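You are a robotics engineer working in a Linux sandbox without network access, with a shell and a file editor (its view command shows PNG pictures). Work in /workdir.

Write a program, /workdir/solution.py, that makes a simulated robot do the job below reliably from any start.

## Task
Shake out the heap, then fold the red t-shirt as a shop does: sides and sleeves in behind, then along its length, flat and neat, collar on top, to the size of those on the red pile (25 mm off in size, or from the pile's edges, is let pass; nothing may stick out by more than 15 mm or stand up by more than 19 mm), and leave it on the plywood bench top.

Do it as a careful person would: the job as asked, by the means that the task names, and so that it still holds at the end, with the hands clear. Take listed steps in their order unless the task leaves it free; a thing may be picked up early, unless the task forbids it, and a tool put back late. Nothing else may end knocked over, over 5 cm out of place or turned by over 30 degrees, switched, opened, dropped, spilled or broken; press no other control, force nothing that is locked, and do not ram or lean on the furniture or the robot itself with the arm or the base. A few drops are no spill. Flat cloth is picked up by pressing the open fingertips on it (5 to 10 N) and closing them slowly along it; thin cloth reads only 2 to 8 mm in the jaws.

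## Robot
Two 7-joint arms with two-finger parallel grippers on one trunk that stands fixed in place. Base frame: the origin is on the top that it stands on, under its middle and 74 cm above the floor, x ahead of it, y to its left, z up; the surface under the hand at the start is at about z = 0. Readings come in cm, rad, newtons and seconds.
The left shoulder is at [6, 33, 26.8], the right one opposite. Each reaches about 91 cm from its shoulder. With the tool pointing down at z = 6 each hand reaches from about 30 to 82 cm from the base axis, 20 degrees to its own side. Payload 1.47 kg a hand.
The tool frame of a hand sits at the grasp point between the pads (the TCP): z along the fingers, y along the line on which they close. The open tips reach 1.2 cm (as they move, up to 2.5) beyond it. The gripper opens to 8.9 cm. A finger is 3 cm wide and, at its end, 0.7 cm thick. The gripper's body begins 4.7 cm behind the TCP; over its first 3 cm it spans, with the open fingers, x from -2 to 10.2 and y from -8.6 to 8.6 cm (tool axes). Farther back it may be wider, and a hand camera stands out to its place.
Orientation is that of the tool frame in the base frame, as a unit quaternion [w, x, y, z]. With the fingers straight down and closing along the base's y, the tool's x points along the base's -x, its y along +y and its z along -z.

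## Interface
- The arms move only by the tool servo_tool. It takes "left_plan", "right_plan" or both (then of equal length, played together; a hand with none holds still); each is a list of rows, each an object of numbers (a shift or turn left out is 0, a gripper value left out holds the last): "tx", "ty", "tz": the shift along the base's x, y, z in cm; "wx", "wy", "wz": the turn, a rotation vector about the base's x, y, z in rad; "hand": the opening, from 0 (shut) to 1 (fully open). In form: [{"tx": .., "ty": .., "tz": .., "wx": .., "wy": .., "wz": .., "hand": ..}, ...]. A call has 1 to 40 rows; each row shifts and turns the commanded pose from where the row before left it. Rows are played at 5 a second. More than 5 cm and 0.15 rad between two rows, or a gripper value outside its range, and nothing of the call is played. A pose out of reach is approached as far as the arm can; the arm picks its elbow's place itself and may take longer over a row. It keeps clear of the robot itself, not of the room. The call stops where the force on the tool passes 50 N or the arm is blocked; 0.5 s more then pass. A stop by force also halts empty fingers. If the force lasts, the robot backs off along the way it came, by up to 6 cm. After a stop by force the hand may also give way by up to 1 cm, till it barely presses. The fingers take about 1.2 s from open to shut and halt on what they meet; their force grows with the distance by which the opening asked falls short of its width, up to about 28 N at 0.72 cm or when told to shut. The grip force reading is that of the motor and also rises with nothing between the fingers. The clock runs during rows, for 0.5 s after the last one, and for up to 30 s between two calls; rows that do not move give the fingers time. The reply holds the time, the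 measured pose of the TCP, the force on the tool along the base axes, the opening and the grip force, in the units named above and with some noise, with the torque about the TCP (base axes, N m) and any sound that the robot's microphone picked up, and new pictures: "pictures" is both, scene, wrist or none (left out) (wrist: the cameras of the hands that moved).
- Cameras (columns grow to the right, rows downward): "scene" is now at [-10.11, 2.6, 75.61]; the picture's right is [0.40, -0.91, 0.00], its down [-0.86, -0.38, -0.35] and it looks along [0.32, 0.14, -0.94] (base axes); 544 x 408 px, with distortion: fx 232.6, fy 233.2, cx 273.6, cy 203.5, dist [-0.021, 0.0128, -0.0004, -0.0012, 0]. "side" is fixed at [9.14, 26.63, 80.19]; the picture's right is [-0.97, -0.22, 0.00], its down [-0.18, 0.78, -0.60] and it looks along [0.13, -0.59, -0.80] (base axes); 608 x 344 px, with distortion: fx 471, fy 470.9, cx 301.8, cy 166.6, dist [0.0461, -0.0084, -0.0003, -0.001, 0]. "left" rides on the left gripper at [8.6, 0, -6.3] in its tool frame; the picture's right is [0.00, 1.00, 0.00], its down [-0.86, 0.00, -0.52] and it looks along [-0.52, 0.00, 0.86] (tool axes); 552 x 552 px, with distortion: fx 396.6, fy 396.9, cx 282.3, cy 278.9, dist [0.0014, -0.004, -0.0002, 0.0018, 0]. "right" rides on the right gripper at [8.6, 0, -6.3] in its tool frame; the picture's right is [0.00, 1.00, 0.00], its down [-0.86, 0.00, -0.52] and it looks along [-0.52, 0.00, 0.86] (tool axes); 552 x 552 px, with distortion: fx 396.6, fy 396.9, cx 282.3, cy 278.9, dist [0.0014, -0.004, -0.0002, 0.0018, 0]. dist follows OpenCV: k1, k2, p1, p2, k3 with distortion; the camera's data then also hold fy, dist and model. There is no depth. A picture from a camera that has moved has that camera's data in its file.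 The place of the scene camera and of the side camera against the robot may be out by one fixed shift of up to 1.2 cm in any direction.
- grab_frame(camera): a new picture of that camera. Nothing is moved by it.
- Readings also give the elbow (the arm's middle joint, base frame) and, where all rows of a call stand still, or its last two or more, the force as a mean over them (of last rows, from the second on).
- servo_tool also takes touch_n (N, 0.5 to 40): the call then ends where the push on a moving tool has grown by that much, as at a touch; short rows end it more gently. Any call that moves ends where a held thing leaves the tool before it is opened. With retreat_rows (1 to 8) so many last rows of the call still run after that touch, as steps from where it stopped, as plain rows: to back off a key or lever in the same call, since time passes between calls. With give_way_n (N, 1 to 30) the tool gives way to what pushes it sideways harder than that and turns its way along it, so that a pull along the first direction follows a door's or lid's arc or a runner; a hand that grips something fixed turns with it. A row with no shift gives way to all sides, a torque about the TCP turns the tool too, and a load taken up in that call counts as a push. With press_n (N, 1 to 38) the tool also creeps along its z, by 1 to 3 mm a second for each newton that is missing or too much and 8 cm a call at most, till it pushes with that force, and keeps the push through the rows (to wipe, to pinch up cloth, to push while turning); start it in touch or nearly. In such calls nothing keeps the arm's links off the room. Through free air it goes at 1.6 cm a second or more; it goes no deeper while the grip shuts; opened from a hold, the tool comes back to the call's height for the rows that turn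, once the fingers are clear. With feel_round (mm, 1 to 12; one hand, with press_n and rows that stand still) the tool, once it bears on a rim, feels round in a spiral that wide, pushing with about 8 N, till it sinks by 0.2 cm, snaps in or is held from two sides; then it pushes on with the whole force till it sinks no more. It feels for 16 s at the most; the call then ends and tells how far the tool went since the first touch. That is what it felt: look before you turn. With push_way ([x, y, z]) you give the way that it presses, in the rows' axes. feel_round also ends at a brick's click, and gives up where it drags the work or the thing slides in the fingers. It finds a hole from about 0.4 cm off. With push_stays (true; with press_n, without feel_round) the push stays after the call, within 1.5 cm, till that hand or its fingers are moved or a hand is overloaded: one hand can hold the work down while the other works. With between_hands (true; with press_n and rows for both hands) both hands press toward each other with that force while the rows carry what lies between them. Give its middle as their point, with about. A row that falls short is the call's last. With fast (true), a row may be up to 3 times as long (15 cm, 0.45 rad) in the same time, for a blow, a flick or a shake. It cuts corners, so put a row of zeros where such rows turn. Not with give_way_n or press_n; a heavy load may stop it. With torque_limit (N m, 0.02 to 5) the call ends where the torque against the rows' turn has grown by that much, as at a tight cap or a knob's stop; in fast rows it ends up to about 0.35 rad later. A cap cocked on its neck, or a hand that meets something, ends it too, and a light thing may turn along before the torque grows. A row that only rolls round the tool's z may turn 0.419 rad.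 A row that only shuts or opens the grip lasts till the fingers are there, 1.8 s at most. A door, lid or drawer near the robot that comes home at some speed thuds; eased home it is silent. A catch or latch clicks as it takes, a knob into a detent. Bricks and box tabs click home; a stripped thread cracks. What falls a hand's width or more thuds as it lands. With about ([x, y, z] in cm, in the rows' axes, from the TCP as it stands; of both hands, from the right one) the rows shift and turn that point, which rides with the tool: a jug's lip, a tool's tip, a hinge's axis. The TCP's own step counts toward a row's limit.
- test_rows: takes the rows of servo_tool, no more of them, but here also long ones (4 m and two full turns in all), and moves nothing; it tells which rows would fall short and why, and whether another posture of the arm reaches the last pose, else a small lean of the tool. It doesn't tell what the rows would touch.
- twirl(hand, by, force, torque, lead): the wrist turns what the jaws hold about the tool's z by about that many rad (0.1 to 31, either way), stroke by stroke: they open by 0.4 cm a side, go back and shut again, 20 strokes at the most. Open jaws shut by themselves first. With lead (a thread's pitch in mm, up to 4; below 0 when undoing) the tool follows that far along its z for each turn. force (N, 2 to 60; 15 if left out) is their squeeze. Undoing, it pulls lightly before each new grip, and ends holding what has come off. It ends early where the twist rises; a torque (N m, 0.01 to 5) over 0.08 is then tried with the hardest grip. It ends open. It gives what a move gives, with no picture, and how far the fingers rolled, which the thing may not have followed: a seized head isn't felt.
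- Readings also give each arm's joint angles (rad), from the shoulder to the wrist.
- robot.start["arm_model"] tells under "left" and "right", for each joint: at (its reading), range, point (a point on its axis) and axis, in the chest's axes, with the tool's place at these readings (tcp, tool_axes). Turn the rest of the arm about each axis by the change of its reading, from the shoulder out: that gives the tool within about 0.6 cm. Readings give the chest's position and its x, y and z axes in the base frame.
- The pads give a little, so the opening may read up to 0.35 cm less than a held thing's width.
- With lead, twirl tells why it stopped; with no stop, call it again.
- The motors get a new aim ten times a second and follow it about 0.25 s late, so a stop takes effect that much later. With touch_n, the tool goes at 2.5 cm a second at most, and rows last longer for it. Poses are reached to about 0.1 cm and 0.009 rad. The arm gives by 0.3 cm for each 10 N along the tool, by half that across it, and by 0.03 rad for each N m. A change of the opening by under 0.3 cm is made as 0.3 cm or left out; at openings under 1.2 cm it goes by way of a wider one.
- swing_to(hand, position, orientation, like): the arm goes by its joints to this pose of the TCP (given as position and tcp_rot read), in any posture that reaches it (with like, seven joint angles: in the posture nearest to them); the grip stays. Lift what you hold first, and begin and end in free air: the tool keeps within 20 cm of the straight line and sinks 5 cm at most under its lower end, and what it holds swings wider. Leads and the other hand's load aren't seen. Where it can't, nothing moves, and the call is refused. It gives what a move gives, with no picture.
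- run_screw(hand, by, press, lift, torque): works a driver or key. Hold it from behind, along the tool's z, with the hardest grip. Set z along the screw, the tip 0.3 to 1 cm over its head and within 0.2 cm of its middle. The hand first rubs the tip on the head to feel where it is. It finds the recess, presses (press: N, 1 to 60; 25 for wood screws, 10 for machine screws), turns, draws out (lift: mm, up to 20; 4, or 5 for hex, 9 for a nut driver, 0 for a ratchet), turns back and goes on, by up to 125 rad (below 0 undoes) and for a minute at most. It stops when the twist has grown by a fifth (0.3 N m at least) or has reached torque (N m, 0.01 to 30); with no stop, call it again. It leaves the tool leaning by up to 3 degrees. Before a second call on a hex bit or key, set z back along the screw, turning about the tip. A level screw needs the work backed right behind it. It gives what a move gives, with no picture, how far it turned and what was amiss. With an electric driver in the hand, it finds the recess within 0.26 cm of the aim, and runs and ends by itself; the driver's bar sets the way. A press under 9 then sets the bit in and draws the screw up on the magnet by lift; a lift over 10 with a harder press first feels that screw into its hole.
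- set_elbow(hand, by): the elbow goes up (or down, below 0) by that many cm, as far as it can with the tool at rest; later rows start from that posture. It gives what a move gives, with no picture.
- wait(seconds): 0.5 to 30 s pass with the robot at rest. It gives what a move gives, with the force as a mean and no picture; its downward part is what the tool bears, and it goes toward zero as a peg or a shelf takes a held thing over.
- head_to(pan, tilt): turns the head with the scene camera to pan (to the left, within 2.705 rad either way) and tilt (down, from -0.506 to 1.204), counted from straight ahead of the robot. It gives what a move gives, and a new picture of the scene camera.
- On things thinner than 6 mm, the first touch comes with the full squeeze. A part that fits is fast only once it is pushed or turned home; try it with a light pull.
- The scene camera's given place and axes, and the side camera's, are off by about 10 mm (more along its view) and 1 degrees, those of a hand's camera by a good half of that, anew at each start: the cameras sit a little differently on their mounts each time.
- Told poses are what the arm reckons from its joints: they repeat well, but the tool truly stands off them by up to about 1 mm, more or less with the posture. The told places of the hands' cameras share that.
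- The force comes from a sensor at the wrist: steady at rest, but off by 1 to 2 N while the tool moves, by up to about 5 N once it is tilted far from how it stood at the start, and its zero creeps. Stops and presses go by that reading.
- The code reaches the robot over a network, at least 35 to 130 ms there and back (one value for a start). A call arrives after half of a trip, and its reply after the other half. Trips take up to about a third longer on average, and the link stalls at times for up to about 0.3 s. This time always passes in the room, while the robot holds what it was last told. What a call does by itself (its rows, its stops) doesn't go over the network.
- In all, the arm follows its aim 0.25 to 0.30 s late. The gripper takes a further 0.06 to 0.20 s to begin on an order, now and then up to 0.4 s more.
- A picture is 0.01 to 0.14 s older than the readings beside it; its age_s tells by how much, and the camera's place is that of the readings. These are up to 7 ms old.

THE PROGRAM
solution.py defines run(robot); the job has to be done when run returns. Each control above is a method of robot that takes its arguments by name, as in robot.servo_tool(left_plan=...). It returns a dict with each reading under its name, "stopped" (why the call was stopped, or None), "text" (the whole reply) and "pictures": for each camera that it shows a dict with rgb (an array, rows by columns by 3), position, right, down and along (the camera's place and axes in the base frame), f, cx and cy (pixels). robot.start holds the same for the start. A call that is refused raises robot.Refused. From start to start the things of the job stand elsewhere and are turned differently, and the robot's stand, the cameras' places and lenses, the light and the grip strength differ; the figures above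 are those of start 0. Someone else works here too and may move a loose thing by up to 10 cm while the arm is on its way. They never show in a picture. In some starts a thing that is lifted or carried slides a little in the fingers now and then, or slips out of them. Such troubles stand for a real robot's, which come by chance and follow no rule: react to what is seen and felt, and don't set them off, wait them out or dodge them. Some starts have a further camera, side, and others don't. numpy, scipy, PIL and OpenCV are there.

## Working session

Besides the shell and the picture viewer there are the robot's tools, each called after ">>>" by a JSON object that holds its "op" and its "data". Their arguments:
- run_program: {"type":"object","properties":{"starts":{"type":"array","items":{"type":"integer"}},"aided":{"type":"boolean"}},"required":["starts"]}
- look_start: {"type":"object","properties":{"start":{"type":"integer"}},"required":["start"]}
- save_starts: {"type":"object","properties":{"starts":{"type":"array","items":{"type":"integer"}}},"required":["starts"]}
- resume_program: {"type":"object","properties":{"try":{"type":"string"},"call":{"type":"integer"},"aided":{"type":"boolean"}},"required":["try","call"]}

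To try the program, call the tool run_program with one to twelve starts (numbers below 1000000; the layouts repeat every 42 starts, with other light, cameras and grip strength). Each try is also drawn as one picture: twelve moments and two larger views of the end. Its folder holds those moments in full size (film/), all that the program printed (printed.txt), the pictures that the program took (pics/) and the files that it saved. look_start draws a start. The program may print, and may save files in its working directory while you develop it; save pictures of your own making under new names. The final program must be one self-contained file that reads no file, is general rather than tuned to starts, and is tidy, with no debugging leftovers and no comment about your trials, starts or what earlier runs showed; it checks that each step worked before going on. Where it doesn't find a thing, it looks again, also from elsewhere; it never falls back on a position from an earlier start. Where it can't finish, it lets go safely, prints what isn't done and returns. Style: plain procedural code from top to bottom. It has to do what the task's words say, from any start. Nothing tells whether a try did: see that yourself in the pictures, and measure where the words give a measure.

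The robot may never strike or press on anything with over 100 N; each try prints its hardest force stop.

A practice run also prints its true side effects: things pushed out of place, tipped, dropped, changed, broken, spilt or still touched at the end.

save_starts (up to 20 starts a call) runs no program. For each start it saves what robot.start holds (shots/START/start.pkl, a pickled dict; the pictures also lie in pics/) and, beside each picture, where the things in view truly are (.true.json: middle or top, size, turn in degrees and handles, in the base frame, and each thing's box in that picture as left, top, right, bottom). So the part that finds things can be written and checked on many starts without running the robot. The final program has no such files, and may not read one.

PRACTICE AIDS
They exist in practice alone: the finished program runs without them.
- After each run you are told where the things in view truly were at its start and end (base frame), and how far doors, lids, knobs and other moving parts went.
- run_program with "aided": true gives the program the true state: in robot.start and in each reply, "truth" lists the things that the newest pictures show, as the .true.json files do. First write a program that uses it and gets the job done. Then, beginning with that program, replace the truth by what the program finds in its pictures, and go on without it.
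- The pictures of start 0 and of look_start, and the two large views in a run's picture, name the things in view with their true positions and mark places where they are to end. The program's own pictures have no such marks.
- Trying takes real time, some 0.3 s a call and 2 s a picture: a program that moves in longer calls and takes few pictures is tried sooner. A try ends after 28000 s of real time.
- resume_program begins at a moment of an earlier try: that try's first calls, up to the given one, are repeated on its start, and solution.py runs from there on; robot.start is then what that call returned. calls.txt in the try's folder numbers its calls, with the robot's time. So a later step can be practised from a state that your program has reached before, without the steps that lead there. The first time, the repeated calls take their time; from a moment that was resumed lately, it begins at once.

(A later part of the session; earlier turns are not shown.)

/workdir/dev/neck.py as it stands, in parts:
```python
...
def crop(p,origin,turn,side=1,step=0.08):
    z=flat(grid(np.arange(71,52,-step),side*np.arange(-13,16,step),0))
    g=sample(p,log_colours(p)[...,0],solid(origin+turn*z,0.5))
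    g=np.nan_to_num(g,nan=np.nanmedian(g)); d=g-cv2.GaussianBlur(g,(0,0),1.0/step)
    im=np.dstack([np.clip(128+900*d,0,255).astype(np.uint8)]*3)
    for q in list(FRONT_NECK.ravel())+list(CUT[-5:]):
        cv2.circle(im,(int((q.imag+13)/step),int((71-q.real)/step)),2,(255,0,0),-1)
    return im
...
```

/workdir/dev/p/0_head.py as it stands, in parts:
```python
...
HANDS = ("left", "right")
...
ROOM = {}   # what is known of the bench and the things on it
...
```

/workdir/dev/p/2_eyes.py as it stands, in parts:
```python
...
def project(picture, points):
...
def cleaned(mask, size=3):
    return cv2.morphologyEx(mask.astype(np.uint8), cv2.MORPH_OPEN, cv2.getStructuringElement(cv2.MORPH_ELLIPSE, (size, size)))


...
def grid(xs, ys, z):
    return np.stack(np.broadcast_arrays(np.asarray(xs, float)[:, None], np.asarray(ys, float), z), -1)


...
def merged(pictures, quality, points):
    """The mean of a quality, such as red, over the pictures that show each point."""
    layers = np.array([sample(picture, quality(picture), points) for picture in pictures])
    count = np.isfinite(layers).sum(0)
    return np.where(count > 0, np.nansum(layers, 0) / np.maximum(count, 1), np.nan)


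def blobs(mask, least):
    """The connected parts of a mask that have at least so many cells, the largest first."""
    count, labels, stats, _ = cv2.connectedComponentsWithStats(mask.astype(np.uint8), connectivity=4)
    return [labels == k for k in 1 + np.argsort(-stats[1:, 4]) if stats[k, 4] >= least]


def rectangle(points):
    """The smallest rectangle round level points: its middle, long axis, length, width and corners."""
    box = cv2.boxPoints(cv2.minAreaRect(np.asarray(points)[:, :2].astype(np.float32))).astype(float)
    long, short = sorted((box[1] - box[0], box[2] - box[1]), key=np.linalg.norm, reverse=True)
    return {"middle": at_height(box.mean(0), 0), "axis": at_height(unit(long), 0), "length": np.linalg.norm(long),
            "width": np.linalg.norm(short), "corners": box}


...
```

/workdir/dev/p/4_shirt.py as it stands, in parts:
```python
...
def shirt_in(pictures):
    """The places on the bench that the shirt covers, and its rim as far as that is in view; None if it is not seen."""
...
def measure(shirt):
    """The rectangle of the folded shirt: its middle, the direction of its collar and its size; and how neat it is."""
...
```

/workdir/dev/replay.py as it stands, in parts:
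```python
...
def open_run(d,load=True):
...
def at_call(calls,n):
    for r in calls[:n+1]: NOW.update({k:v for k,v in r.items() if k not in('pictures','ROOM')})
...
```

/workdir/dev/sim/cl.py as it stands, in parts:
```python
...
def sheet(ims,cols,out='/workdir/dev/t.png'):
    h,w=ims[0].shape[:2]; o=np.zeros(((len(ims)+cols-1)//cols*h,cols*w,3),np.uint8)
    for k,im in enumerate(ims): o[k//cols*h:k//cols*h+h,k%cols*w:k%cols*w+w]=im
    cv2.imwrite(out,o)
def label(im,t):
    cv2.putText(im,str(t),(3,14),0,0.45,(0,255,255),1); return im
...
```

>>> {"op": "run_program", "data": {"starts": [210,213,215,217,223,225,229,232,237,243,247,250]}}

```text
start 210: the program ran to its end; ended at 607 s after 196 calls; force stops 0; side effects: none; picture: runs/034_start210/film.png
truly, at the start (base frame, cm): plywood bench top top [34.0, -22.0, 0.0], turned -90.0 degrees; red t-shirt middle [18.6, -5.4, 4.6], its own corners (two of the hem, then the upper outer ends) [[8.8, -1.1, 0.2], [12.0, -3.0, 0.2], [9.0, -9.3, 3.0], [9.1, -8.0, 0.4]], the middle of its top edge [24.5, -7.5, 7.9], 13% lying open; washing basket middle [46.3, 27.1, 4.3], turned 151.0 degrees; folded red t-shirt middle [20.3, -65.1, 3.7], turned -82.0 degrees; folded red t-shirt middle [21.7, -63.6, 1.7], turned -85.0 degrees; shirt board middle [20.9, -64.6, 0.4], turned -83.0 degrees
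truly, at the end (base frame, cm): plywood bench top top [34.0, -22.0, 0.0], turned -90.0 degrees; red t-shirt middle [44.7, -20.1, 1.2], its own corners (two of the hem, then the upper outer ends) [[38.7, -18.6, 0.1], [46.1, -18.3, 0.1], [38.2, -14.2, 1.9], [49.2, -12.5, 2.1]], the middle of its top edge [43.6, -1.7, 0.2], 29% lying open; washing basket middle [46.8, 28.6, 4.3], turned 150.0 degrees
Starting again: its length is off
The t-shirt is folded to 35.7 by 29.8 cm; it sticks out by 0.6 cm and stands up by 1.2 cm at the most.

start 213: the program ran to its end; ended at 626 s after 192 calls; force stops 0; side effects: none; picture: runs/034_start213/film.png
truly, at the start (base frame, cm): plywood bench top top [34.0, -27.0, 0.0], turned -90.0 degrees; red t-shirt middle [18.4, -9.5, 4.1], its own corners (two of the hem, then the upper outer ends) [[8.9, -10.8, 0.9], [19.2, -7.3, 0.1], [9.8, -20.2, 0.8], [10.9, -3.1, 0.1]], the middle of its top edge [29.0, -12.9, 0.4], 12% lying open; folded red t-shirt middle [22.4, -69.9, 3.7], turned -86.0 degrees; folded red t-shirt middle [23.9, -69.0, 1.7], turned -89.0 degrees; shirt board middle [23.0, -69.5, 0.4], turned -87.0 degrees; washing basket middle [37.3, 26.1, 4.3], turned 173.0 degrees
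truly, at the end (base frame, cm): plywood bench top top [34.0, -27.0, 0.0], turned -90.0 degrees; red t-shirt middle [42.9, -21.1, 1.2], its own corners (two of the hem, then the upper outer ends) [[36.1, -23.1, 0.2], [48.8, -24.6, 0.1], [37.0, -15.3, 0.1], [45.1, -10.8, 0.5]], the middle of its top edge [41.4, -1.3, 0.2], 31% lying open; washing basket middle [37.4, 26.3, 4.3], turned 174.0 degrees
Starting again: its collar does not lie flat on top
The t-shirt is folded to 38.7 by 29.7 cm; it sticks out by 0.7 cm and stands up by 1.1 cm at the most.

start 215: the program ran to its end; ended at 365 s after 114 calls; force stops 0; side effects: none; picture: runs/034_start215/film.png
truly, at the start (base frame, cm): plywood bench top top [21.0, -8.0, 0.0], turned 90.0 degrees; red t-shirt middle [36.3, -24.6, 4.6], its own corners (two of the hem, then the upper outer ends) [[46.2, -28.9, 0.2], [43.0, -27.0, 0.2], [46.0, -20.7, 3.0], [45.9, -22.1, 0.4]], the middle of its top edge [30.5, -22.5, 7.9], 13% lying open; washing basket middle [26.8, -55.6, 4.3], turned 20.0 degrees
truly, at the end (base frame, cm): plywood bench top top [21.0, -8.0, 0.0], turned 90.0 degrees; red t-shirt middle [41.8, -6.2, 1.2], its own corners (two of the hem, then the upper outer ends) [[46.3, -6.6, 0.2], [36.7, -8.1, 0.1], [45.9, -15.6, 0.6], [36.4, -13.6, 0.9]], the middle of its top edge [40.6, -24.8, 0.2], 30% lying open; folded red t-shirt middle [35.0, 34.9, 3.7], turned 94.0 degrees; folded red t-shirt middle [33.5, 34.0, 1.7], turned 91.0 degrees; shirt board middle [34.4, 34.4, 0.4], turned 93.0 degrees; washing basket middle [26.6, -55.7, 4.3], turned 21.0 degrees
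Starting again: the fingers did not catch the shirt
The t-shirt is folded to 36.1 by 29.4 cm; it sticks out by 0.6 cm and stands up by 0.9 cm at the most.

start 217: the program ran to its end; ended at 649 s after 207 calls; force stops 0; side effects: none; picture: runs/034_start217/film.png
truly, at the start (base frame, cm): plywood bench top top [34.0, -27.0, 0.0], turned -90.0 degrees; red t-shirt middle [19.4, -11.6, 4.6], its own corners (two of the hem, then the upper outer ends) [[29.2, -15.9, 0.2], [26.0, -14.0, 0.2], [29.0, -7.7, 3.0], [28.9, -9.0, 0.4]], the middle of its top edge [13.5, -9.5, 7.9], 12% lying open; washing basket middle [41.5, 15.5, 4.3], turned -170.0 degrees
truly, at the end (base frame, cm): plywood bench top top [34.0, -27.0, 0.0], turned -90.0 degrees; red t-shirt middle [43.6, -22.9, 1.3], its own corners (two of the hem, then the upper outer ends) [[37.1, -22.4, 0.1], [51.0, -24.5, 0.1], [42.1, -19.2, 1.2], [44.4, -11.3, 0.4]], the middle of its top edge [45.0, -4.4, 0.2], 29% lying open; washing basket middle [42.3, 15.4, 4.3], turned -171.0 degrees
Starting again: its collar does not lie flat on top
The t-shirt is folded to 36.2 by 28.5 cm; it sticks out by 0.9 cm and stands up by 1.4 cm at the most.

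start 223: the program ran to its end; ended at 597 s after 183 calls; force stops 0; side effects: none; picture: runs/034_start223/film.png
truly, at the start (base frame, cm): plywood bench top top [34.0, -27.0, 0.0], turned -90.0 degrees; red t-shirt middle [19.6, -12.5, 4.1], its own corners (two of the hem, then the upper outer ends) [[29.1, -11.2, 0.9], [18.8, -14.7, 0.1], [28.2, -1.8, 0.8], [27.1, -18.9, 0.1]], the middle of its top edge [9.0, -9.1, 0.4], 12% lying open; folded red t-shirt middle [23.4, -66.0, 3.7], turned -82.0 degrees; folded red t-shirt middle [24.8, -64.6, 1.7], turned -84.0 degrees; shirt board middle [24.0, -65.5, 0.4], turned -83.0 degrees; washing basket middle [31.3, 19.8, 4.3], turned -163.0 degrees
truly, at the end (base frame, cm): plywood bench top top [34.0, -27.0, 0.0], turned -90.0 degrees; red t-shirt middle [45.3, -20.0, 1.2], its own corners (two of the hem, then the upper outer ends) [[40.7, -23.2, 0.1], [51.1, -22.7, 0.1], [39.0, -13.7, 1.2], [48.4, -11.8, 0.6]], the middle of its top edge [44.3, -0.9, 0.2], 30% lying open; washing basket middle [30.9, 20.1, 4.3], turned -165.0 degrees
Starting again: a move stopped in row 6 (right hand): the held thing left the tool
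The t-shirt is folded to 36.7 by 29.2 cm; it sticks out by 0.6 cm and stands up by 1.4 cm at the most.

start 225: the program ran to its end; ended at 319 s after 107 calls; force stops 0; side effects: none; picture: runs/034_start225/film.png
truly, at the start (base frame, cm): plywood bench top top [34.0, -27.0, 0.0], turned -90.0 degrees; red t-shirt middle [19.6, -12.5, 4.1], its own corners (two of the hem, then the upper outer ends) [[29.1, -11.2, 0.9], [18.8, -14.7, 0.1], [28.2, -1.8, 0.8], [27.1, -18.9, 0.1]], the middle of its top edge [9.0, -9.1, 0.4], 12% lying open; folded red t-shirt middle [18.6, -59.4, 3.7], turned -102.0 degrees; folded red t-shirt middle [20.1, -59.1, 1.7], turned -104.0 degrees; shirt board middle [19.3, -59.2, 0.4], turned -103.0 degrees; washing basket middle [45.0, 17.1, 4.3], turned 175.0 degrees
truly, at the end (base frame, cm): plywood bench top top [34.0, -27.0, 0.0], turned -90.0 degrees; red t-shirt middle [43.5, -20.7, 1.1], its own corners (two of the hem, then the upper outer ends) [[36.2, -20.7, 0.1], [51.1, -18.8, 0.1], [39.3, -15.2, 0.3], [44.6, -12.2, 0.6]], the middle of its top edge [44.0, -1.2, 0.2], 32% lying open; washing basket middle [45.3, 17.5, 4.3], turned 174.0 degrees
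The t-shirt is folded to 37.9 by 30.6 cm; it sticks out by 0.8 cm and stands up by 1.0 cm at the most.

start 229: the program ran to its end; ended at 455 s after 137 calls; force stops 0; side effects: none; picture: runs/034_start229/film.png
truly, at the start (base frame, cm): plywood bench top top [21.0, 22.0, 0.0], turned 90.0 degrees; red t-shirt middle [35.4, 7.5, 4.1], its own corners (two of the hem, then the upper outer ends) [[25.9, 6.2, 0.9], [36.2, 9.7, 0.1], [26.8, -3.2, 0.8], [27.9, 13.9, 0.1]], the middle of its top edge [46.0, 4.0, 0.4], 12% lying open; folded red t-shirt middle [31.8, 62.8, 3.7], turned 75.0 degrees; folded red t-shirt middle [30.4, 62.2, 1.7], turned 72.0 degrees; shirt board middle [31.1, 62.6, 0.4], turned 73.0 degrees
truly, at the end (base frame, cm): plywood bench top top [21.0, 22.0, 0.0], turned 90.0 degrees; red t-shirt middle [43.3, 22.0, 1.3], its own corners (two of the hem, then the upper outer ends) [[49.2, 22.0, 0.2], [39.4, 18.0, 0.1], [45.3, 10.9, 0.4], [39.9, 18.9, 1.2]], the middle of its top edge [45.4, 3.0, 0.2], 30% lying open; washing basket middle [30.2, -28.7, 4.3], turned 18.0 degrees
The t-shirt is folded to 38.0 by 29.4 cm; it sticks out by 0.7 cm and stands up by 1.3 cm at the most.

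start 232: the program ran to its end; ended at 362 s after 117 calls; force stops 0; side effects: none; picture: runs/034_start232/film.png
truly, at the start (base frame, cm): plywood bench top top [34.0, -27.0, 0.0], turned -90.0 degrees; red t-shirt middle [19.6, -12.5, 4.1], its own corners (two of the hem, then the upper outer ends) [[29.1, -11.2, 0.9], [18.8, -14.7, 0.1], [28.2, -1.8, 0.8], [27.1, -18.9, 0.1]], the middle of its top edge [9.0, -9.1, 0.4], 12% lying open; washing basket middle [35.7, 16.1, 4.3], turned -166.0 degrees; folded red t-shirt middle [14.7, -65.3, 3.7], turned -88.0 degrees; folded red t-shirt middle [16.5, -64.7, 1.7], turned -91.0 degrees; shirt board middle [15.4, -64.9, 0.4], turned -89.0 degrees
truly, at the end (base frame, cm): plywood bench top top [34.0, -27.0, 0.0], turned -90.0 degrees; red t-shirt middle [43.7, -22.8, 1.1], its own corners (two of the hem, then the upper outer ends) [[39.7, -18.0, 0.2], [49.3, -18.1, 0.2], [41.5, -17.0, 1.1], [47.6, -14.3, 2.1]], the middle of its top edge [41.8, -3.6, 0.2], 31% lying open; washing basket middle [36.3, 16.8, 4.3], turned -168.0 degrees
The t-shirt is folded to 37.5 by 29.7 cm; it sticks out by 1.1 cm and stands up by 1.4 cm at the most.

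start 237: the program ran to its end; ended at 330 s after 109 calls; force stops 0; side effects: none; picture: runs/034_start237/film.png
truly, at the start (base frame, cm): plywood bench top top [34.0, -17.0, 0.0], turned -90.0 degrees; red t-shirt middle [18.6, -0.4, 4.6], its own corners (two of the hem, then the upper outer ends) [[8.8, 3.9, 0.2], [12.0, 2.0, 0.2], [9.0, -4.3, 3.0], [9.1, -3.0, 0.4]], the middle of its top edge [24.5, -2.5, 7.9], 13% lying open; washing basket middle [33.4, 27.5, 4.3], turned -175.0 degrees
truly, at the end (base frame, cm): plywood bench top top [34.0, -17.0, 0.0], turned -90.0 degrees; red t-shirt middle [45.1, -18.9, 1.1], its own corners (two of the hem, then the upper outer ends) [[39.1, -14.3, 0.1], [49.7, -16.1, 0.1], [40.3, -13.6, 1.1], [47.3, -9.9, 0.5]], the middle of its top edge [46.3, 0.2, 0.2], 30% lying open; washing basket middle [32.7, 28.1, 4.3], turned -177.0 degrees
Starting again: the fingers did not catch the shirt
The t-shirt is folded to 37.4 by 29.5 cm; it sticks out by 0.6 cm and stands up by 1.4 cm at the most.

start 243: the program ran to its end; ended at 785 s after 240 calls; force stops 0; side effects: none; picture: runs/034_start243/film.png
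truly, at the start (base frame, cm): plywood bench top top [34.0, -27.0, 0.0], turned -90.0 degrees; red t-shirt middle [19.4, -11.6, 4.6], its own corners (two of the hem, then the upper outer ends) [[29.2, -15.9, 0.2], [26.0, -14.0, 0.2], [29.0, -7.7, 3.0], [28.9, -9.0, 0.4]], the middle of its top edge [13.6, -9.5, 7.9], 12% lying open; washing basket middle [44.9, 16.4, 4.3], turned -153.0 degrees; folded red t-shirt middle [17.4, -67.6, 3.7], turned -98.0 degrees; folded red t-shirt middle [19.0, -67.7, 1.7], turned -101.0 degrees; shirt board middle [18.1, -67.3, 0.4], turned -99.0 degrees
truly, at the end (base frame, cm): plywood bench top top [34.0, -27.0, 0.0], turned -90.0 degrees; red t-shirt middle [44.9, -24.6, 1.3], its own corners (two of the hem, then the upper outer ends) [[39.7, -24.6, 0.1], [47.5, -25.3, 0.1], [40.2, -18.3, 0.8], [48.1, -14.7, 0.5]], the middle of its top edge [44.2, -6.3, 0.2], 30% lying open; washing basket middle [43.8, 16.7, 4.3], turned -153.0 degrees
Starting again: its length is off
Starting again: its length is off
The t-shirt is folded to 35.5 by 29.9 cm; it sticks out by 0.9 cm and stands up by 0.9 cm at the most.

start 247: the program ran to its end; ended at 492 s after 151 calls; force stops 0; side effects: none; picture: runs/034_start247/film.png
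truly, at the start (base frame, cm): plywood bench top top [21.0, 2.0, 0.0], turned 90.0 degrees; red t-shirt middle [36.6, -15.5, 4.1], its own corners (two of the hem, then the upper outer ends) [[46.1, -14.2, 0.9], [35.8, -17.7, 0.1], [45.2, -4.8, 0.8], [44.1, -21.9, 0.1]], the middle of its top edge [26.0, -12.1, 0.4], 12% lying open; washing basket middle [28.8, -50.5, 4.3], turned -12.0 degrees
truly, at the end (base frame, cm): plywood bench top top [21.0, 2.0, 0.0], turned 90.0 degrees; red t-shirt middle [43.7, 0.3, 1.3], its own corners (two of the hem, then the upper outer ends) [[50.4, -1.2, 0.2], [38.0, -0.4, 0.2], [48.1, -10.6, 1.7], [39.0, -5.9, 0.2]], the middle of its top edge [43.1, -19.1, 0.3], 31% lying open; folded red t-shirt middle [37.3, 44.8, 3.7], turned 75.0 degrees; folded red t-shirt middle [35.8, 44.1, 1.7], turned 72.0 degrees; shirt board middle [36.6, 44.6, 0.4], turned 74.0 degrees; washing basket middle [28.7, -49.1, 4.3], turned -12.0 degrees
Starting again: the shirt does not lie spread out
The t-shirt is folded to 38.5 by 28.8 cm; it sticks out by 0.5 cm and stands up by 1.2 cm at the most.

start 250: the program ran to its end; ended at 346 s after 114 calls; force stops 0; side effects: none; picture: runs/034_start250/film.png
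truly, at the start (base frame, cm): plywood bench top top [34.0, -22.0, 0.0], turned -90.0 degrees; red t-shirt middle [18.4, -4.5, 4.1], its own corners (two of the hem, then the upper outer ends) [[8.9, -5.8, 0.9], [19.2, -2.3, 0.1], [9.8, -15.2, 0.8], [10.9, 1.9, 0.1]], the middle of its top edge [29.0, -7.9, 0.4], 12% lying open; washing basket middle [37.4, 28.8, 4.3], turned 171.0 degrees; folded red t-shirt middle [17.0, -60.4, 3.7], turned -103.0 degrees; folded red t-shirt middle [18.6, -60.0, 1.7], turned -105.0 degrees; shirt board middle [17.8, -60.2, 0.4], turned -104.0 degrees
truly, at the end (base frame, cm): plywood bench top top [34.0, -22.0, 0.0], turned -90.0 degrees; red t-shirt middle [44.0, -17.9, 1.2], its own corners (two of the hem, then the upper outer ends) [[39.7, -15.9, 0.2], [48.7, -15.5, 0.1], [40.7, -13.7, 1.0], [47.2, -7.8, 1.1]], the middle of its top edge [43.0, 1.2, 0.2], 30% lying open; washing basket middle [37.1, 29.5, 4.3], turned 171.0 degrees
The t-shirt is folded to 37.8 by 29.3 cm; it sticks out by 0.8 cm and stands up by 0.9 cm at the most.
```

```bash
cd /workdir; export OPENBLAS_NUM_THREADS=1; cmp solution.py dev/sol_034.py && echo same; for d in runs/034_*; do echo "$(basename $d) real $(grep '^#' $d/log.txt | tail -1 | sed -E 's/.*\[ *([0-9]+) cpu.*/\1/') refused $(grep -c REFUSED $d/log.txt) sound $(grep -c SOUND $d/log.txt) | $(grep '  relief \[' $d/log.txt | tail -1) | $(grep measured $d/log.txt | tail -1 | sed -E "s/.*'length'/L/; s/ spreads.*//; s/(\.[0-9])[0-9]+/\1/g; s/'//g")"; done; ls runs/034_start210/film | paste -sd' '; python3 - <<'E'
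from PIL import Image, ImageDraw
import glob
ds=sorted(glob.glob('runs/034_*'))
W=400
im=Image.new('RGB',(W*4,W*3))
for k,d in enumerate(ds):
    f=Image.open(d+'/film.png').convert('RGB')
    c=f.crop((640,600,1280,1000)); c.thumbnail((W,W)); 
    a=f.crop((0,600,640,1000)); a.thumbnail((W,W))
    t=Image.new('RGB',(W,W)); t.paste(a.resize((320,200)),(40,0)); t.paste(c.resize((320,200)),(40,200))
    ImageDraw.Draw(t).text((2,2),d[-3:],fill=(255,255,0)); im.paste(t,(k%4*W,k//4*W))
im.save('dev/t2.png')
E
```

```text
same
034_start210 real 7950 refused 0 sound 0 |   relief [0.8 1.5 2.2 2.7 3.  3.4 3.6] | L: 35.7, width: 29.8, beyond: 0.6, collar: 0.9, rib: 2.2, creases: 8.1} taper -1.3 neck (16-0.5j)
034_start213 real 8119 refused 0 sound 0 |   relief [0.8 1.4 2.  2.6 2.9 3.2 3.5] | L: 38.7, width: 29.7, beyond: 0.7, collar: 0.9, rib: 2.5, creases: 10.8} taper -2.2 neck (17.8-1j)
034_start215 real 5911 refused 0 sound 0 |   relief [1.  1.8 2.6 2.9 3.2 3.5 3.6] | L: 36.1, width: 29.4, beyond: 0.6, collar: 0.9, rib: 2.7, creases: 10.6} taper 2.3 neck (16.5+0.1j)
034_start217 real 8085 refused 0 sound 0 |   relief [1.  1.6 2.4 2.8 3.1 3.8 3.9] | L: 36.2, width: 28.5, beyond: 0.9, collar: 0.8, rib: 2.0, creases: 7.4} taper -1.2 neck (16.4-2.7j)
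034_start223 real 7764 refused 0 sound 0 |   relief [0.8 1.2 2.1 2.7 3.2 3.5 3.6] | L: 36.7, width: 29.2, beyond: 0.6, collar: 0.9, rib: 2.5, creases: 10.3} taper -2.4 neck (16.7-0.8j)
034_start225 real 5055 refused 0 sound 0 |   relief [0.6 1.4 2.  2.4 2.7 3.  3.2] | L: 37.9, width: 30.6, beyond: 0.8, collar: 0.9, rib: 2.4, creases: 8.3} taper -3.3 neck (17.2-1.9j)
034_start229 real 6760 refused 0 sound 0 |   relief [0.9 1.5 2.2 2.8 3.3 3.6 3.8] | L: 38.0, width: 29.4, beyond: 0.7, collar: 0.9, rib: 2.9, creases: 9.1} taper -0.2 neck (17.1+3.7j)
034_start232 real 5240 refused 0 sound 0 |   relief [0.8 1.5 2.1 2.7 3.  3.5 3.7] | L: 37.5, width: 29.7, beyond: 1.1, collar: 0.9, rib: 3.5, creases: 7.5} taper -2.4 neck (17.1+0j)
034_start237 real 5075 refused 0 sound 0 |   relief [0.8 1.4 2.1 2.5 2.8 3.5 3.5] | L: 37.4, width: 29.5, beyond: 0.6, collar: 0.9, rib: 2.2, creases: 8.3} taper -1.3 neck (17.1-2j)
034_start243 real 9148 refused 0 sound 0 |   relief [0.6 1.4 2.2 2.7 2.8 3.2 3.2] | L: 35.5, width: 29.9, beyond: 0.9, collar: 0.9, rib: 2.7, creases: 7.6} taper 1.9 neck (16-0.8j)
034_start247 real 7085 refused 0 sound 0 |   relief [0.8 1.5 2.2 2.7 3.2 3.5 3.6] | L: 38.5, width: 28.8, beyond: 0.5, collar: 0.9, rib: 2.5, creases: 12.6} taper 0.4 neck (17.6+1.4j)
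034_start250 real 5506 refused 0 sound 0 |   relief [0.8 1.8 2.2 2.6 2.8 3.2 3.3] | L: 37.8, width: 29.3, beyond: 0.8, collar: 0.9, rib: 2.0, creases: 8.1} taper -0.0 neck (17.4-0.9j)
00_0s.png 01_23s.png 02_60s.png 03_87s.png 04_112s.png 05_148s.png 06_205s.png 07_261s.png 08_329s.png 09_412s.png 10_539s.png 11_607s.png
```

```bash
cd /workdir; export OPENBLAS_NUM_THREADS=1; cat > /tmp/q.py <<'E'
import sys,glob
sys.argv=sys.argv[:1]; __name__='x'
exec(open('/workdir/dev/tops.py').read())
log=lambda *a:None
ims=[]
for d in sorted(glob.glob('/workdir/runs/034_*')):
    calls=open_run(d,load=False)
    n=[r['n'] for r in calls if 'find_shirt<pat_flat' in r['tag'] and r['pictures']][-1]
    ps=[p for c,p in calls[n]['pictures'].items() if c in HANDS]
    for p in ps: p['rgb']=cv2.imread(p['file'])[...,::-1].copy()
    at_call(calls,n); sh=shirt_in(ps); f=measure(sh); m=f['middle']
    p=min(ps,key=lambda p:abs(p['position'][1]-m.imag))
    pts=grid(m.real+np.arange(20,-20,-0.1),m.imag+np.arange(22,-22,-0.1),1.5)
    uv=project(p,pts).astype(np.float32); im=cv2.remap(p['rgb'],uv[...,0],uv[...,1],cv2.INTER_CUBIC)
    im=np.clip(im*(150/np.percentile(im[150:250,150:300,0],60)),0,255).astype(np.uint8)
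    # smallest rectangle round the whole outline, taken at the height of the edges
    q=grid(m.real+np.arange(-22,22,0.1),m.imag+np.arange(-25,25,0.1),1.5); r=rectangle(q[blobs(cleaned(merged(ps,red,q)>0.5),5000)[0]])
    print(d[-3:],'outer box %.1f x %.1f'%(r['length'],r['width']),'pile as measured',np.round(ROOM['size'],1))
    ims.append(label(im,d[-3:]))
sheet(ims,4)
E
timeout 300 python3 /tmp/q.py
```

```text
210 outer box 35.1 x 27.8 pile as measured [36.8 28.2]
213 outer box 38.1 x 29.9 pile as measured [37.7 29. ]
215 outer box 35.6 x 28.1 pile as measured [36.7 28.3]
217 outer box 36.6 x 28.9 pile as measured [36.8 28.4]
223 outer box 36.3 x 29.6 pile as measured [37.2 28.6]
225 outer box 37.8 x 31.2 pile as measured [37.3 28.6]
229 outer box 36.4 x 28.0 pile as measured [37.  28.5]
232 outer box 37.9 x 30.4 pile as measured [37.5 28.7]
237 outer box 37.3 x 29.2 pile as measured [37.3 28.7]
243 outer box 35.3 x 29.7 pile as measured [37.  28.4]
247 outer box 38.1 x 28.3 pile as measured [37.3 28.8]
250 outer box 37.7 x 29.8 pile as measured [37.  28.3]
```

View /workdir/dev/t.png

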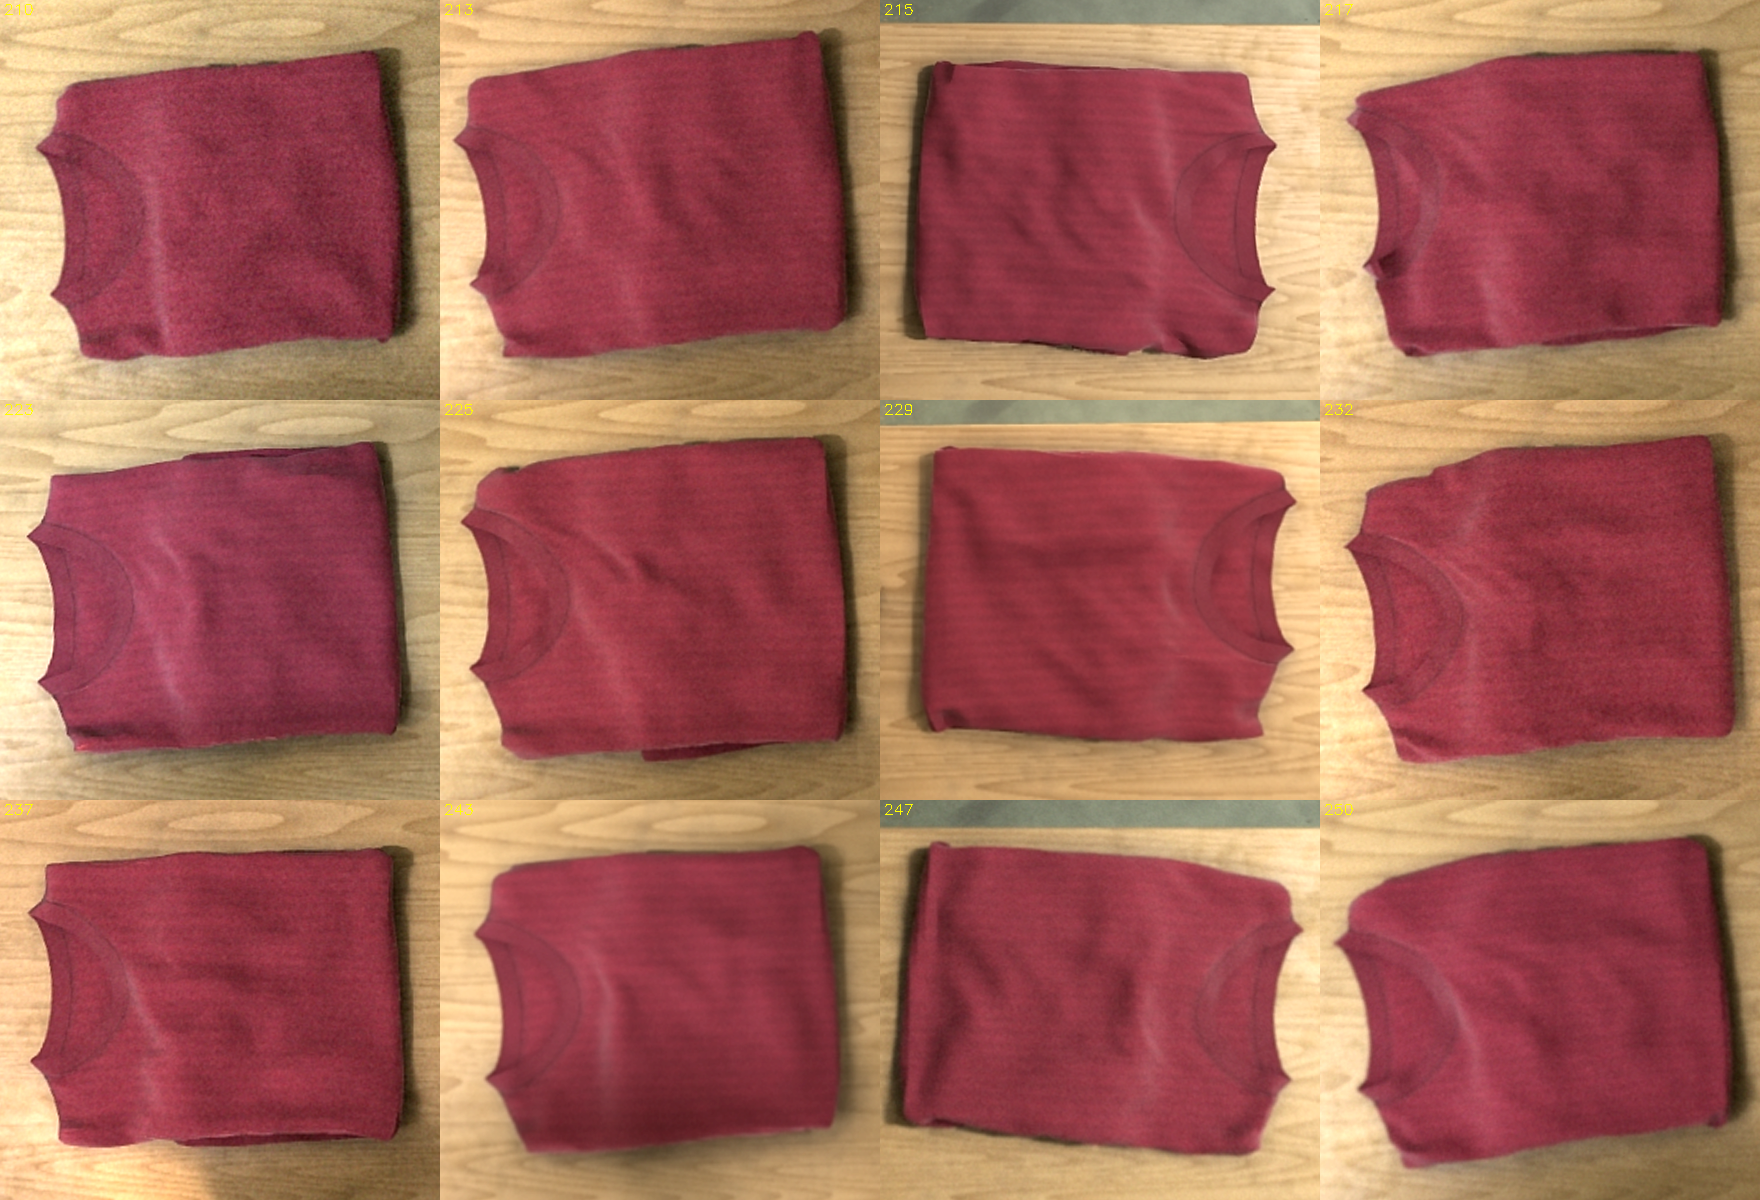

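View /workdir/dev/t2.png

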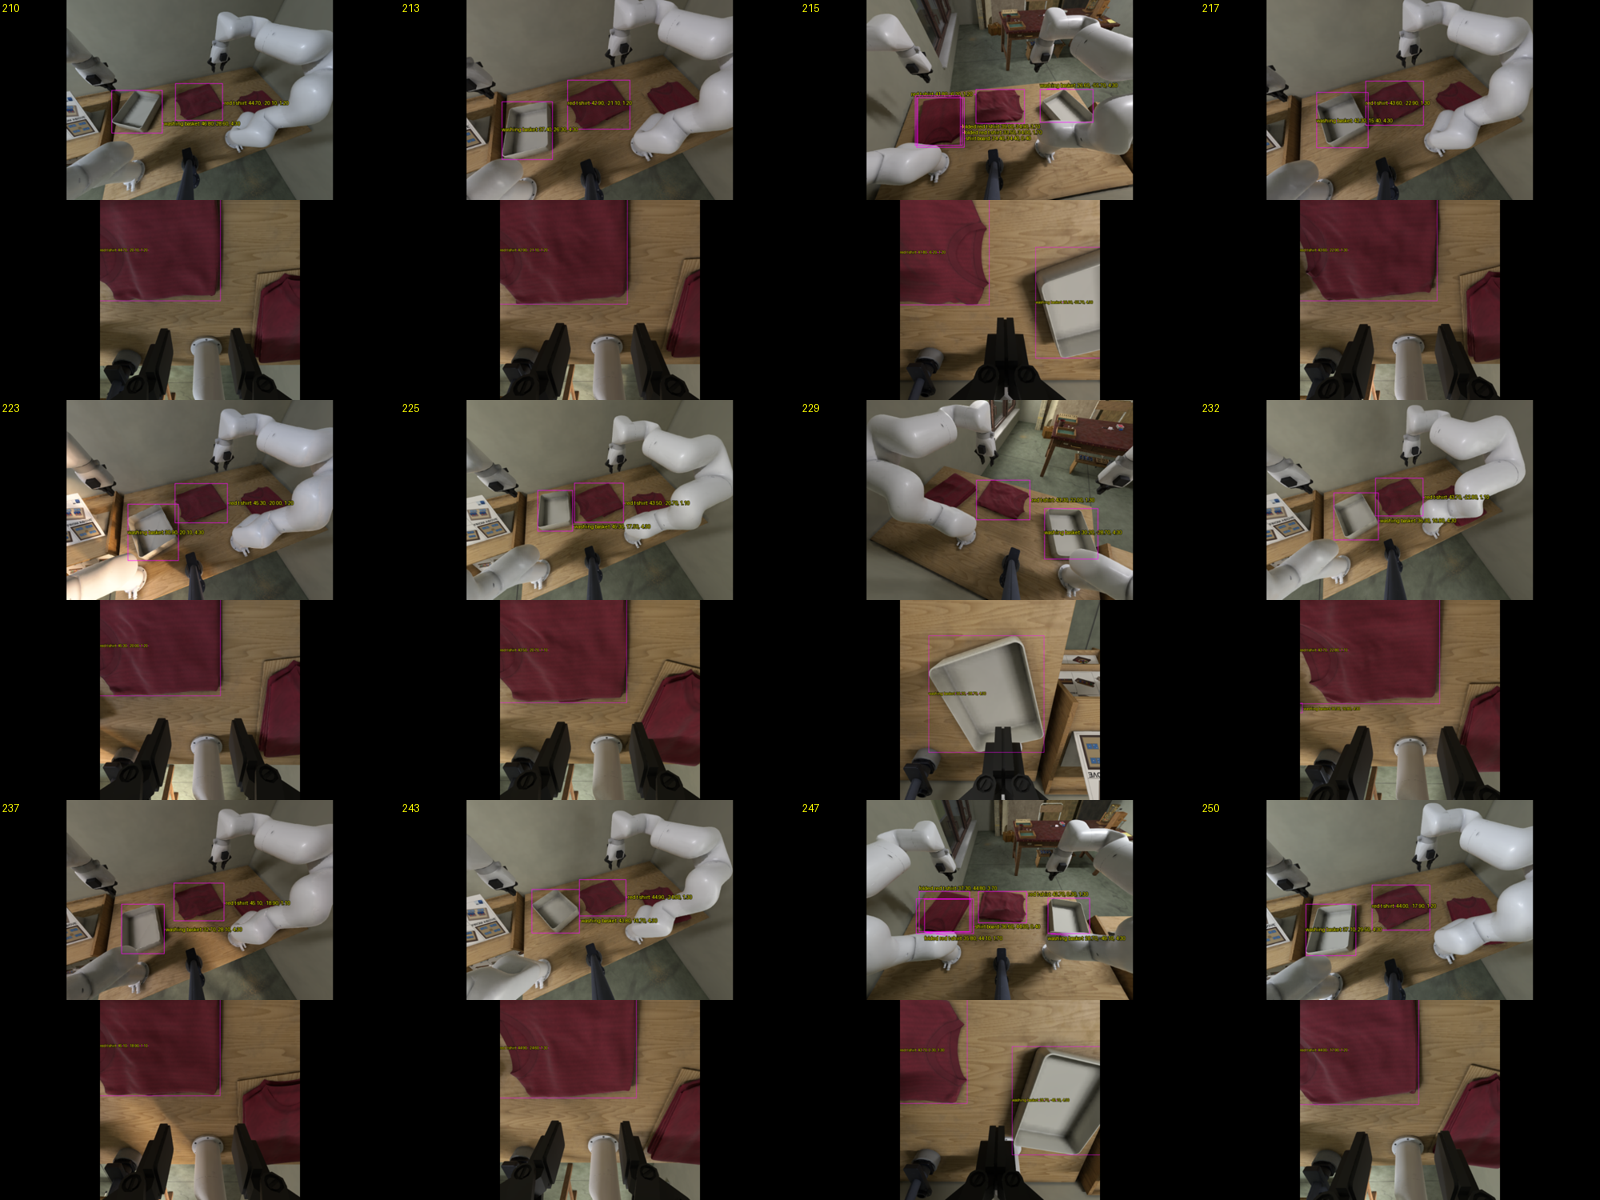

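```bash
cd /workdir && cat dev/final.sh && cat dev/p/0_head.py && wc -l dev/p/*.py solution.py && cat dev/mm.sh
```

```text
#!/bin/bash
cd /workdir; cat dev/p/[0-8]_*.py | grep -v '# DEV$' > ${1:-solution.py}
"""Shake out the red t-shirt and fold it to the size of the shirts on the red pile.

Lengths are in cm, places in the base frame.
"""
import time
from itertools import product

import cv2
import numpy as np
from scipy.spatial.transform import Rotation

HANDS = ("left", "right")
SIDE = {"left": 1, "right": -1}
OTHER = {"left": "right", "right": "left"}
UP = np.array([0.0, 0.0, 1.0])
FULL_OPENING = 8.88
BASKET = np.array([30.0, 23.0, 8.5])   # its length, width and height
LENGTH = 68.7    # of the t-shirt
NEAREST = 22.0   # how close to the trunk the hands can hold it up
NEAR = 26.0      # how close to the trunk they can pinch it
TAPER = 4.8      # how much narrower the hem is folded than the shoulders, so that it stays hidden
PATIENCE = 11400   # seconds of real time after which the work is given up

NOW = {}    # the robot's latest readings
ROOM = {}   # what is known of the bench and the things on it


class Mishap(Exception):
    """A step did not work; the text says how."""


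def unit(v):
    return v / (np.linalg.norm(v, axis=-1, keepdims=True) + 1e-9)


def dot(a, b):
    return (a * b).sum(-1)


def over(v):
    return np.maximum(v, 0.0)


def angle(a, b):
    return np.degrees(np.arccos(np.clip(dot(unit(np.asarray(a, float)), unit(np.asarray(b, float))), -1, 1)))


def between(value, limits, margin):
    """The value nearest to the given one that keeps a margin from both limits, or else their middle."""
    return float(np.clip(value, min(limits[0] + margin, np.mean(limits)), max(limits[1] - margin, np.mean(limits))))


def at_height(p, z):
    return np.array([p[0], p[1], z], float)

    55 dev/p/0_head.py
   302 dev/p/1_arms.py
   130 dev/p/2_eyes.py
   198 dev/p/3_survey.py
   254 dev/p/4_shirt.py
   385 dev/p/5_cloth.py
    77 dev/p/6_main.py
  1467 solution.py
  2868 total
#!/bin/bash
cd /workdir; for s in "$@"; do echo "== $s"; timeout 200 python3 dev/mock.py $s /workdir/dev/patch_full.py 2>&1 | tail -3; grep -E '!!|WARN|MISHAP|ROOMLESS|length fold' ${MD:-/tmp/mock}/log.txt | sed "s/'//g" | cut -c1-230| head -${N:-14}; grep '^#' ${MD:-/tmp/mock}/log.txt | tail -1; done
```

```bash
cd /workdir && cat dev/p/6_main.py && grep -n "PATIENCE" dev/p/*.py && grep -n '# DEV$' dev/p/*.py | wc -l && grep -n "def faults\|def judge\|def check\|def inspect\|def measure" dev/p/*.py
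```

```text
# ---------------------------------------------------------------- the job

def prepare(robot):
    """Look round, and make room for the shirt: the basket waits on the pile."""
    ROOM.update(arms=robot.start["arm_model"], deadline=time.time() + PATIENCE, tried=[], basket=None,
                low=np.array([-19.0, -60.0, -0.5]), high=np.array([66.0, 51.0, 200.0]),
                boxes={"trunk": np.array([[-12, -4, 0], [6, 4, 35.0]]), "neck": np.array([[-14, -4, 0], [2.5, 4, 80]])})
    for hand in sorted(HANDS, key=lambda hand: SIDE[hand] * pose(hand)[0][1]):
        swing(robot, hand, *rest_pose(hand))
    for height in (56.0, 62.0, 50.0):
        try:
            survey(robot, height)
            break
        except Mishap as mishap:
            print("Looking again:", mishap)
            log('MISHAP', mishap)  # DEV
    else:
        raise Mishap("the things on the bench were not found")
    basket, pile = ROOM["basket"], ROOM["pile"]
    if basket:
        move_basket(robot, at_height(pile["middle"], pile["top"] + 1.0), 6.5)
        set_box("basket", basket["corners"] + (basket["foot"] - basket["home"])[:2], basket["foot"][2] + BASKET[2])
    del ROOM["boxes"]["shirt"]
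    plan_work()


def fold_shirt(robot):
    """Shake the shirt out and fold it, anew if need be. Gives how it lies then."""
    size = np.add(ROOM["size"], (0.4, 0.6))
    for tries_left in range(11, -1, -1):
        try:
            put_down(robot)
            shoulders = shake_out(robot)
            folded = fold_length(robot, fold_sides(robot, spread(robot, shoulders), shoulders["front"]))
            amiss = faults(folded, *size, (3.2, 2.8, 2.6, 25.0))
            if not amiss:
                folded = pat_flat(robot, folded)
                amiss = faults(folded, *size, (2.0, 2.0, 1.6, 15.0))
            if amiss:
                raise Mishap(amiss)
            return folded
        except Mishap as mishap:
            log('MISHAP', mishap)  # DEV
            if not tries_left or ROOM["deadline"] - time.time() < 0.2 * PATIENCE:
                raise
            print("Starting again:", mishap)


def tidy_up(robot):
    """Let go of everything, put the basket back and take the hands away."""
    ROOM["deadline"] = np.inf
    put_down(robot)
    move(robot, *release(), {hand: rest_pose(hand) for hand in HANDS})
    if ROOM["basket"] and "lifted" in ROOM["basket"]:
        ROOM["boxes"].pop("basket", None)
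        set_box("shirt", solid(ROOM["shirt"]), 8.0, 1.0)
        move_basket(robot, ROOM["basket"]["home"], 3.0)
        move(robot, {hand: rest_pose(hand) for hand in HANDS})


def run(robot):
    robot = Logged(robot)  # DEV
    NOW.update(robot.start)
    try:
        prepare(robot)
        folded = fold_shirt(robot)
        print(f"The t-shirt is folded to {folded['length']:.1f} by {folded['width']:.1f} cm;",
              f"it sticks out by {folded['beyond']:.1f} cm and stands up by {folded['bump']:.1f} cm at the most.")
    except Mishap as mishap:
        print("Not done: the t-shirt is not folded as asked;", mishap)
    try:
        tidy_up(robot)
    except Mishap as mishap:
        print("Not done: the bench is not left as it was;", mishap)
    if 'middle' in ROOM: robot.head_to(pan=float(np.angle(ROOM['shirt'].mean() + 10)), tilt=0.95)  # DEV
dev/p/0_head.py:22:PATIENCE = 11400   # seconds of real time after which the work is given up
dev/p/6_main.py:7:    ROOM.update(arms=robot.start["arm_model"], deadline=time.time() + PATIENCE, tried=[], basket=None,
dev/p/6_main.py:46:            if not tries_left or ROOM["deadline"] - time.time() < 0.2 * PATIENCE:
32
dev/p/3_survey.py:49:def measure_pile(pictures, near):
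dev/p/4_shirt.py:203:def measure(shirt):
dev/p/4_shirt.py:246:def faults(folded, length, width, loose):
```

```bash
cd /workdir && cat dev/mk.sh; cat dev/patch_full.py | head -40; ls dev/p dev | head -100; python3 -c "import pyflakes; print('pyflakes ok')"
```

```text
#!/bin/bash
# dev/mk.sh tail.py  -> solution.py with the dev logging
cd /workdir; cat dev/p/0_head.py dev/devhead.py dev/p/[1-8]_*.py "$@" > solution.py
exec(open('/workdir/dev/patch_survey.py').read())
_S={'last':'heap','n':0,'w':int(os.environ.get('W',1)),'looks':0}
def find_basket(robot,near):
    look_closely(robot,near,near[2]); return near,_b['axis']
_full=np.r_[CUT, CUT[-2:0:-1].conj()]
def _frames():
    f=sys._getframe(1); d={}
    while f: d.setdefault(f.f_code.co_name,f.f_locals); f=f.f_back
    return d
def _shape():
    F=_frames(); m,f=ROOM['middle']+1.5*SIDE[ROOM['collar']],ROOM['lay_end']
    if 'take_lowest' in F:
        c=F['take_lowest']; t=c['travel']; d=t/abs(t); n=c['start']+4*d
        return [n,n+25*d+12j*d,n+25*d-12j*d]
    if 'take_trailing' in F:
        c=F['spread']; s,y,x=c['side'],c['hem'].imag,c['hem'].real
        return [x+1j*(y+23*s),x+1j*(y-23*s),27+1j*(y-20*s),27+1j*(y+23*s)]
    if 'shake_by_ends' in F:
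        y=F['shake_by_ends']['y']; w=_S['w']
        if os.environ.get('HEM')=='1': return np.array([f+37j,f-5+37j,f-10+24j,24+24j,24-23j,f-10-24j,f-5-37j,f-37j])+1j*y
        if os.environ.get('HEM')=='2': return np.array([f+35j*w,f-36+8j*w,f-18-14j*w,f-15-35j*w,f-35j*w])+1j*y
        t=np.exp(1j*w*np.radians(139))
        P=(_full-(25-6.4j*w))*t+1j*y; P+=26-P.real.min()
        return np.clip(P.real,12,f)+1j*P.imag
    if 'shake_by_hem' in F:
        P=26+68.7-_full+1j*between(0.0, ROOM['free'], 28.0)
        return np.clip(P.real,12,f)+1j*P.imag
    if 'lay_spread' in F:
        w=SIDE[ROOM['collar']]
        P=50+1j*m+(_full-34.3)*1j*w
        return np.clip(P.real,22.5,f)+1j*P.imag
    if 'lay_strip' in F:
        w=SIDE[ROOM['collar']]; f=F['lay_strip']['far'].real
        P=f-14.2+1j*m+(_full-34.3)*1j*w
        return np.clip(P.real,f-28.5,f)+1j*P.imag
    if 'fold_length' in F:
        c=F['fold_length']; l=c['length']/2+.3; _S['pack']=c['fold']-(c['travel']-l+.3)*c['along']+1j*np.array([-l-14j,-l+14j,l+14j,l-14j]); return _S['pack']
    if 'pat_flat' in F: return _S['pack']
    h=flat(np.array(ROBOT.th['red t-shirt']['centre'])); return h+12*np.exp(1j*np.arange(0,6.2,.7))
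def merged(pictures,quality,points):
dev:
base.py
brief.py
bsk.py
col.py
corners.py
cuts.py
devhead.py
e1.py
e2.py
e3.py
ed.py
f1.py
f2.py
f3.py
f4.py
final.sh
fit.py
fitnull.py
flow.py
gaps.py
hang.py
hmap.py
k1.py
kin.py
lens.py
lf.sh
lg.py
lib0.py
lib1.py
looks.py
mk.sh
mm.sh
mock.py
mock0.py
mont.py
neck.py
neck2.py
neck3.py
neck4.py
neck5.py
old2_4_cloth.py
old_4_cloth.py
p
p_015
p_016
p_018
p_024
p_028
p_029
p_030
p_031
p_034
p_tuck
patch_full.py
patch_survey.py
pinches.py
relief.py
replay.py
res.sh
rough.py
rs.sh
scenes0.png
scenes16.png
scenes32.png
seq.py
sim
slv.py
sol_012.py
sol_034.py
spr.py
sprd.py
spreads.py
sprf.py
summ.py
t.png
t1.png
t1.py
t2.png
t_a.png
tops.py
trl.py
twist.py
wid.py
x_full.py
x_pinch.py
x_survey.py
yaws.py

dev/p:
0_head.py
1_arms.py
2_eyes.py
3_survey.py
4_shirt.py
5_cloth.py
6_main.pyTraceback (most recent call last):
  File "<string>", line 1, in <module>
    import pyflakes; print('pyflakes ok')
    ^^^^^^^^^^^^^^^
ModuleNotFoundError: No module named 'pyflakes'
```

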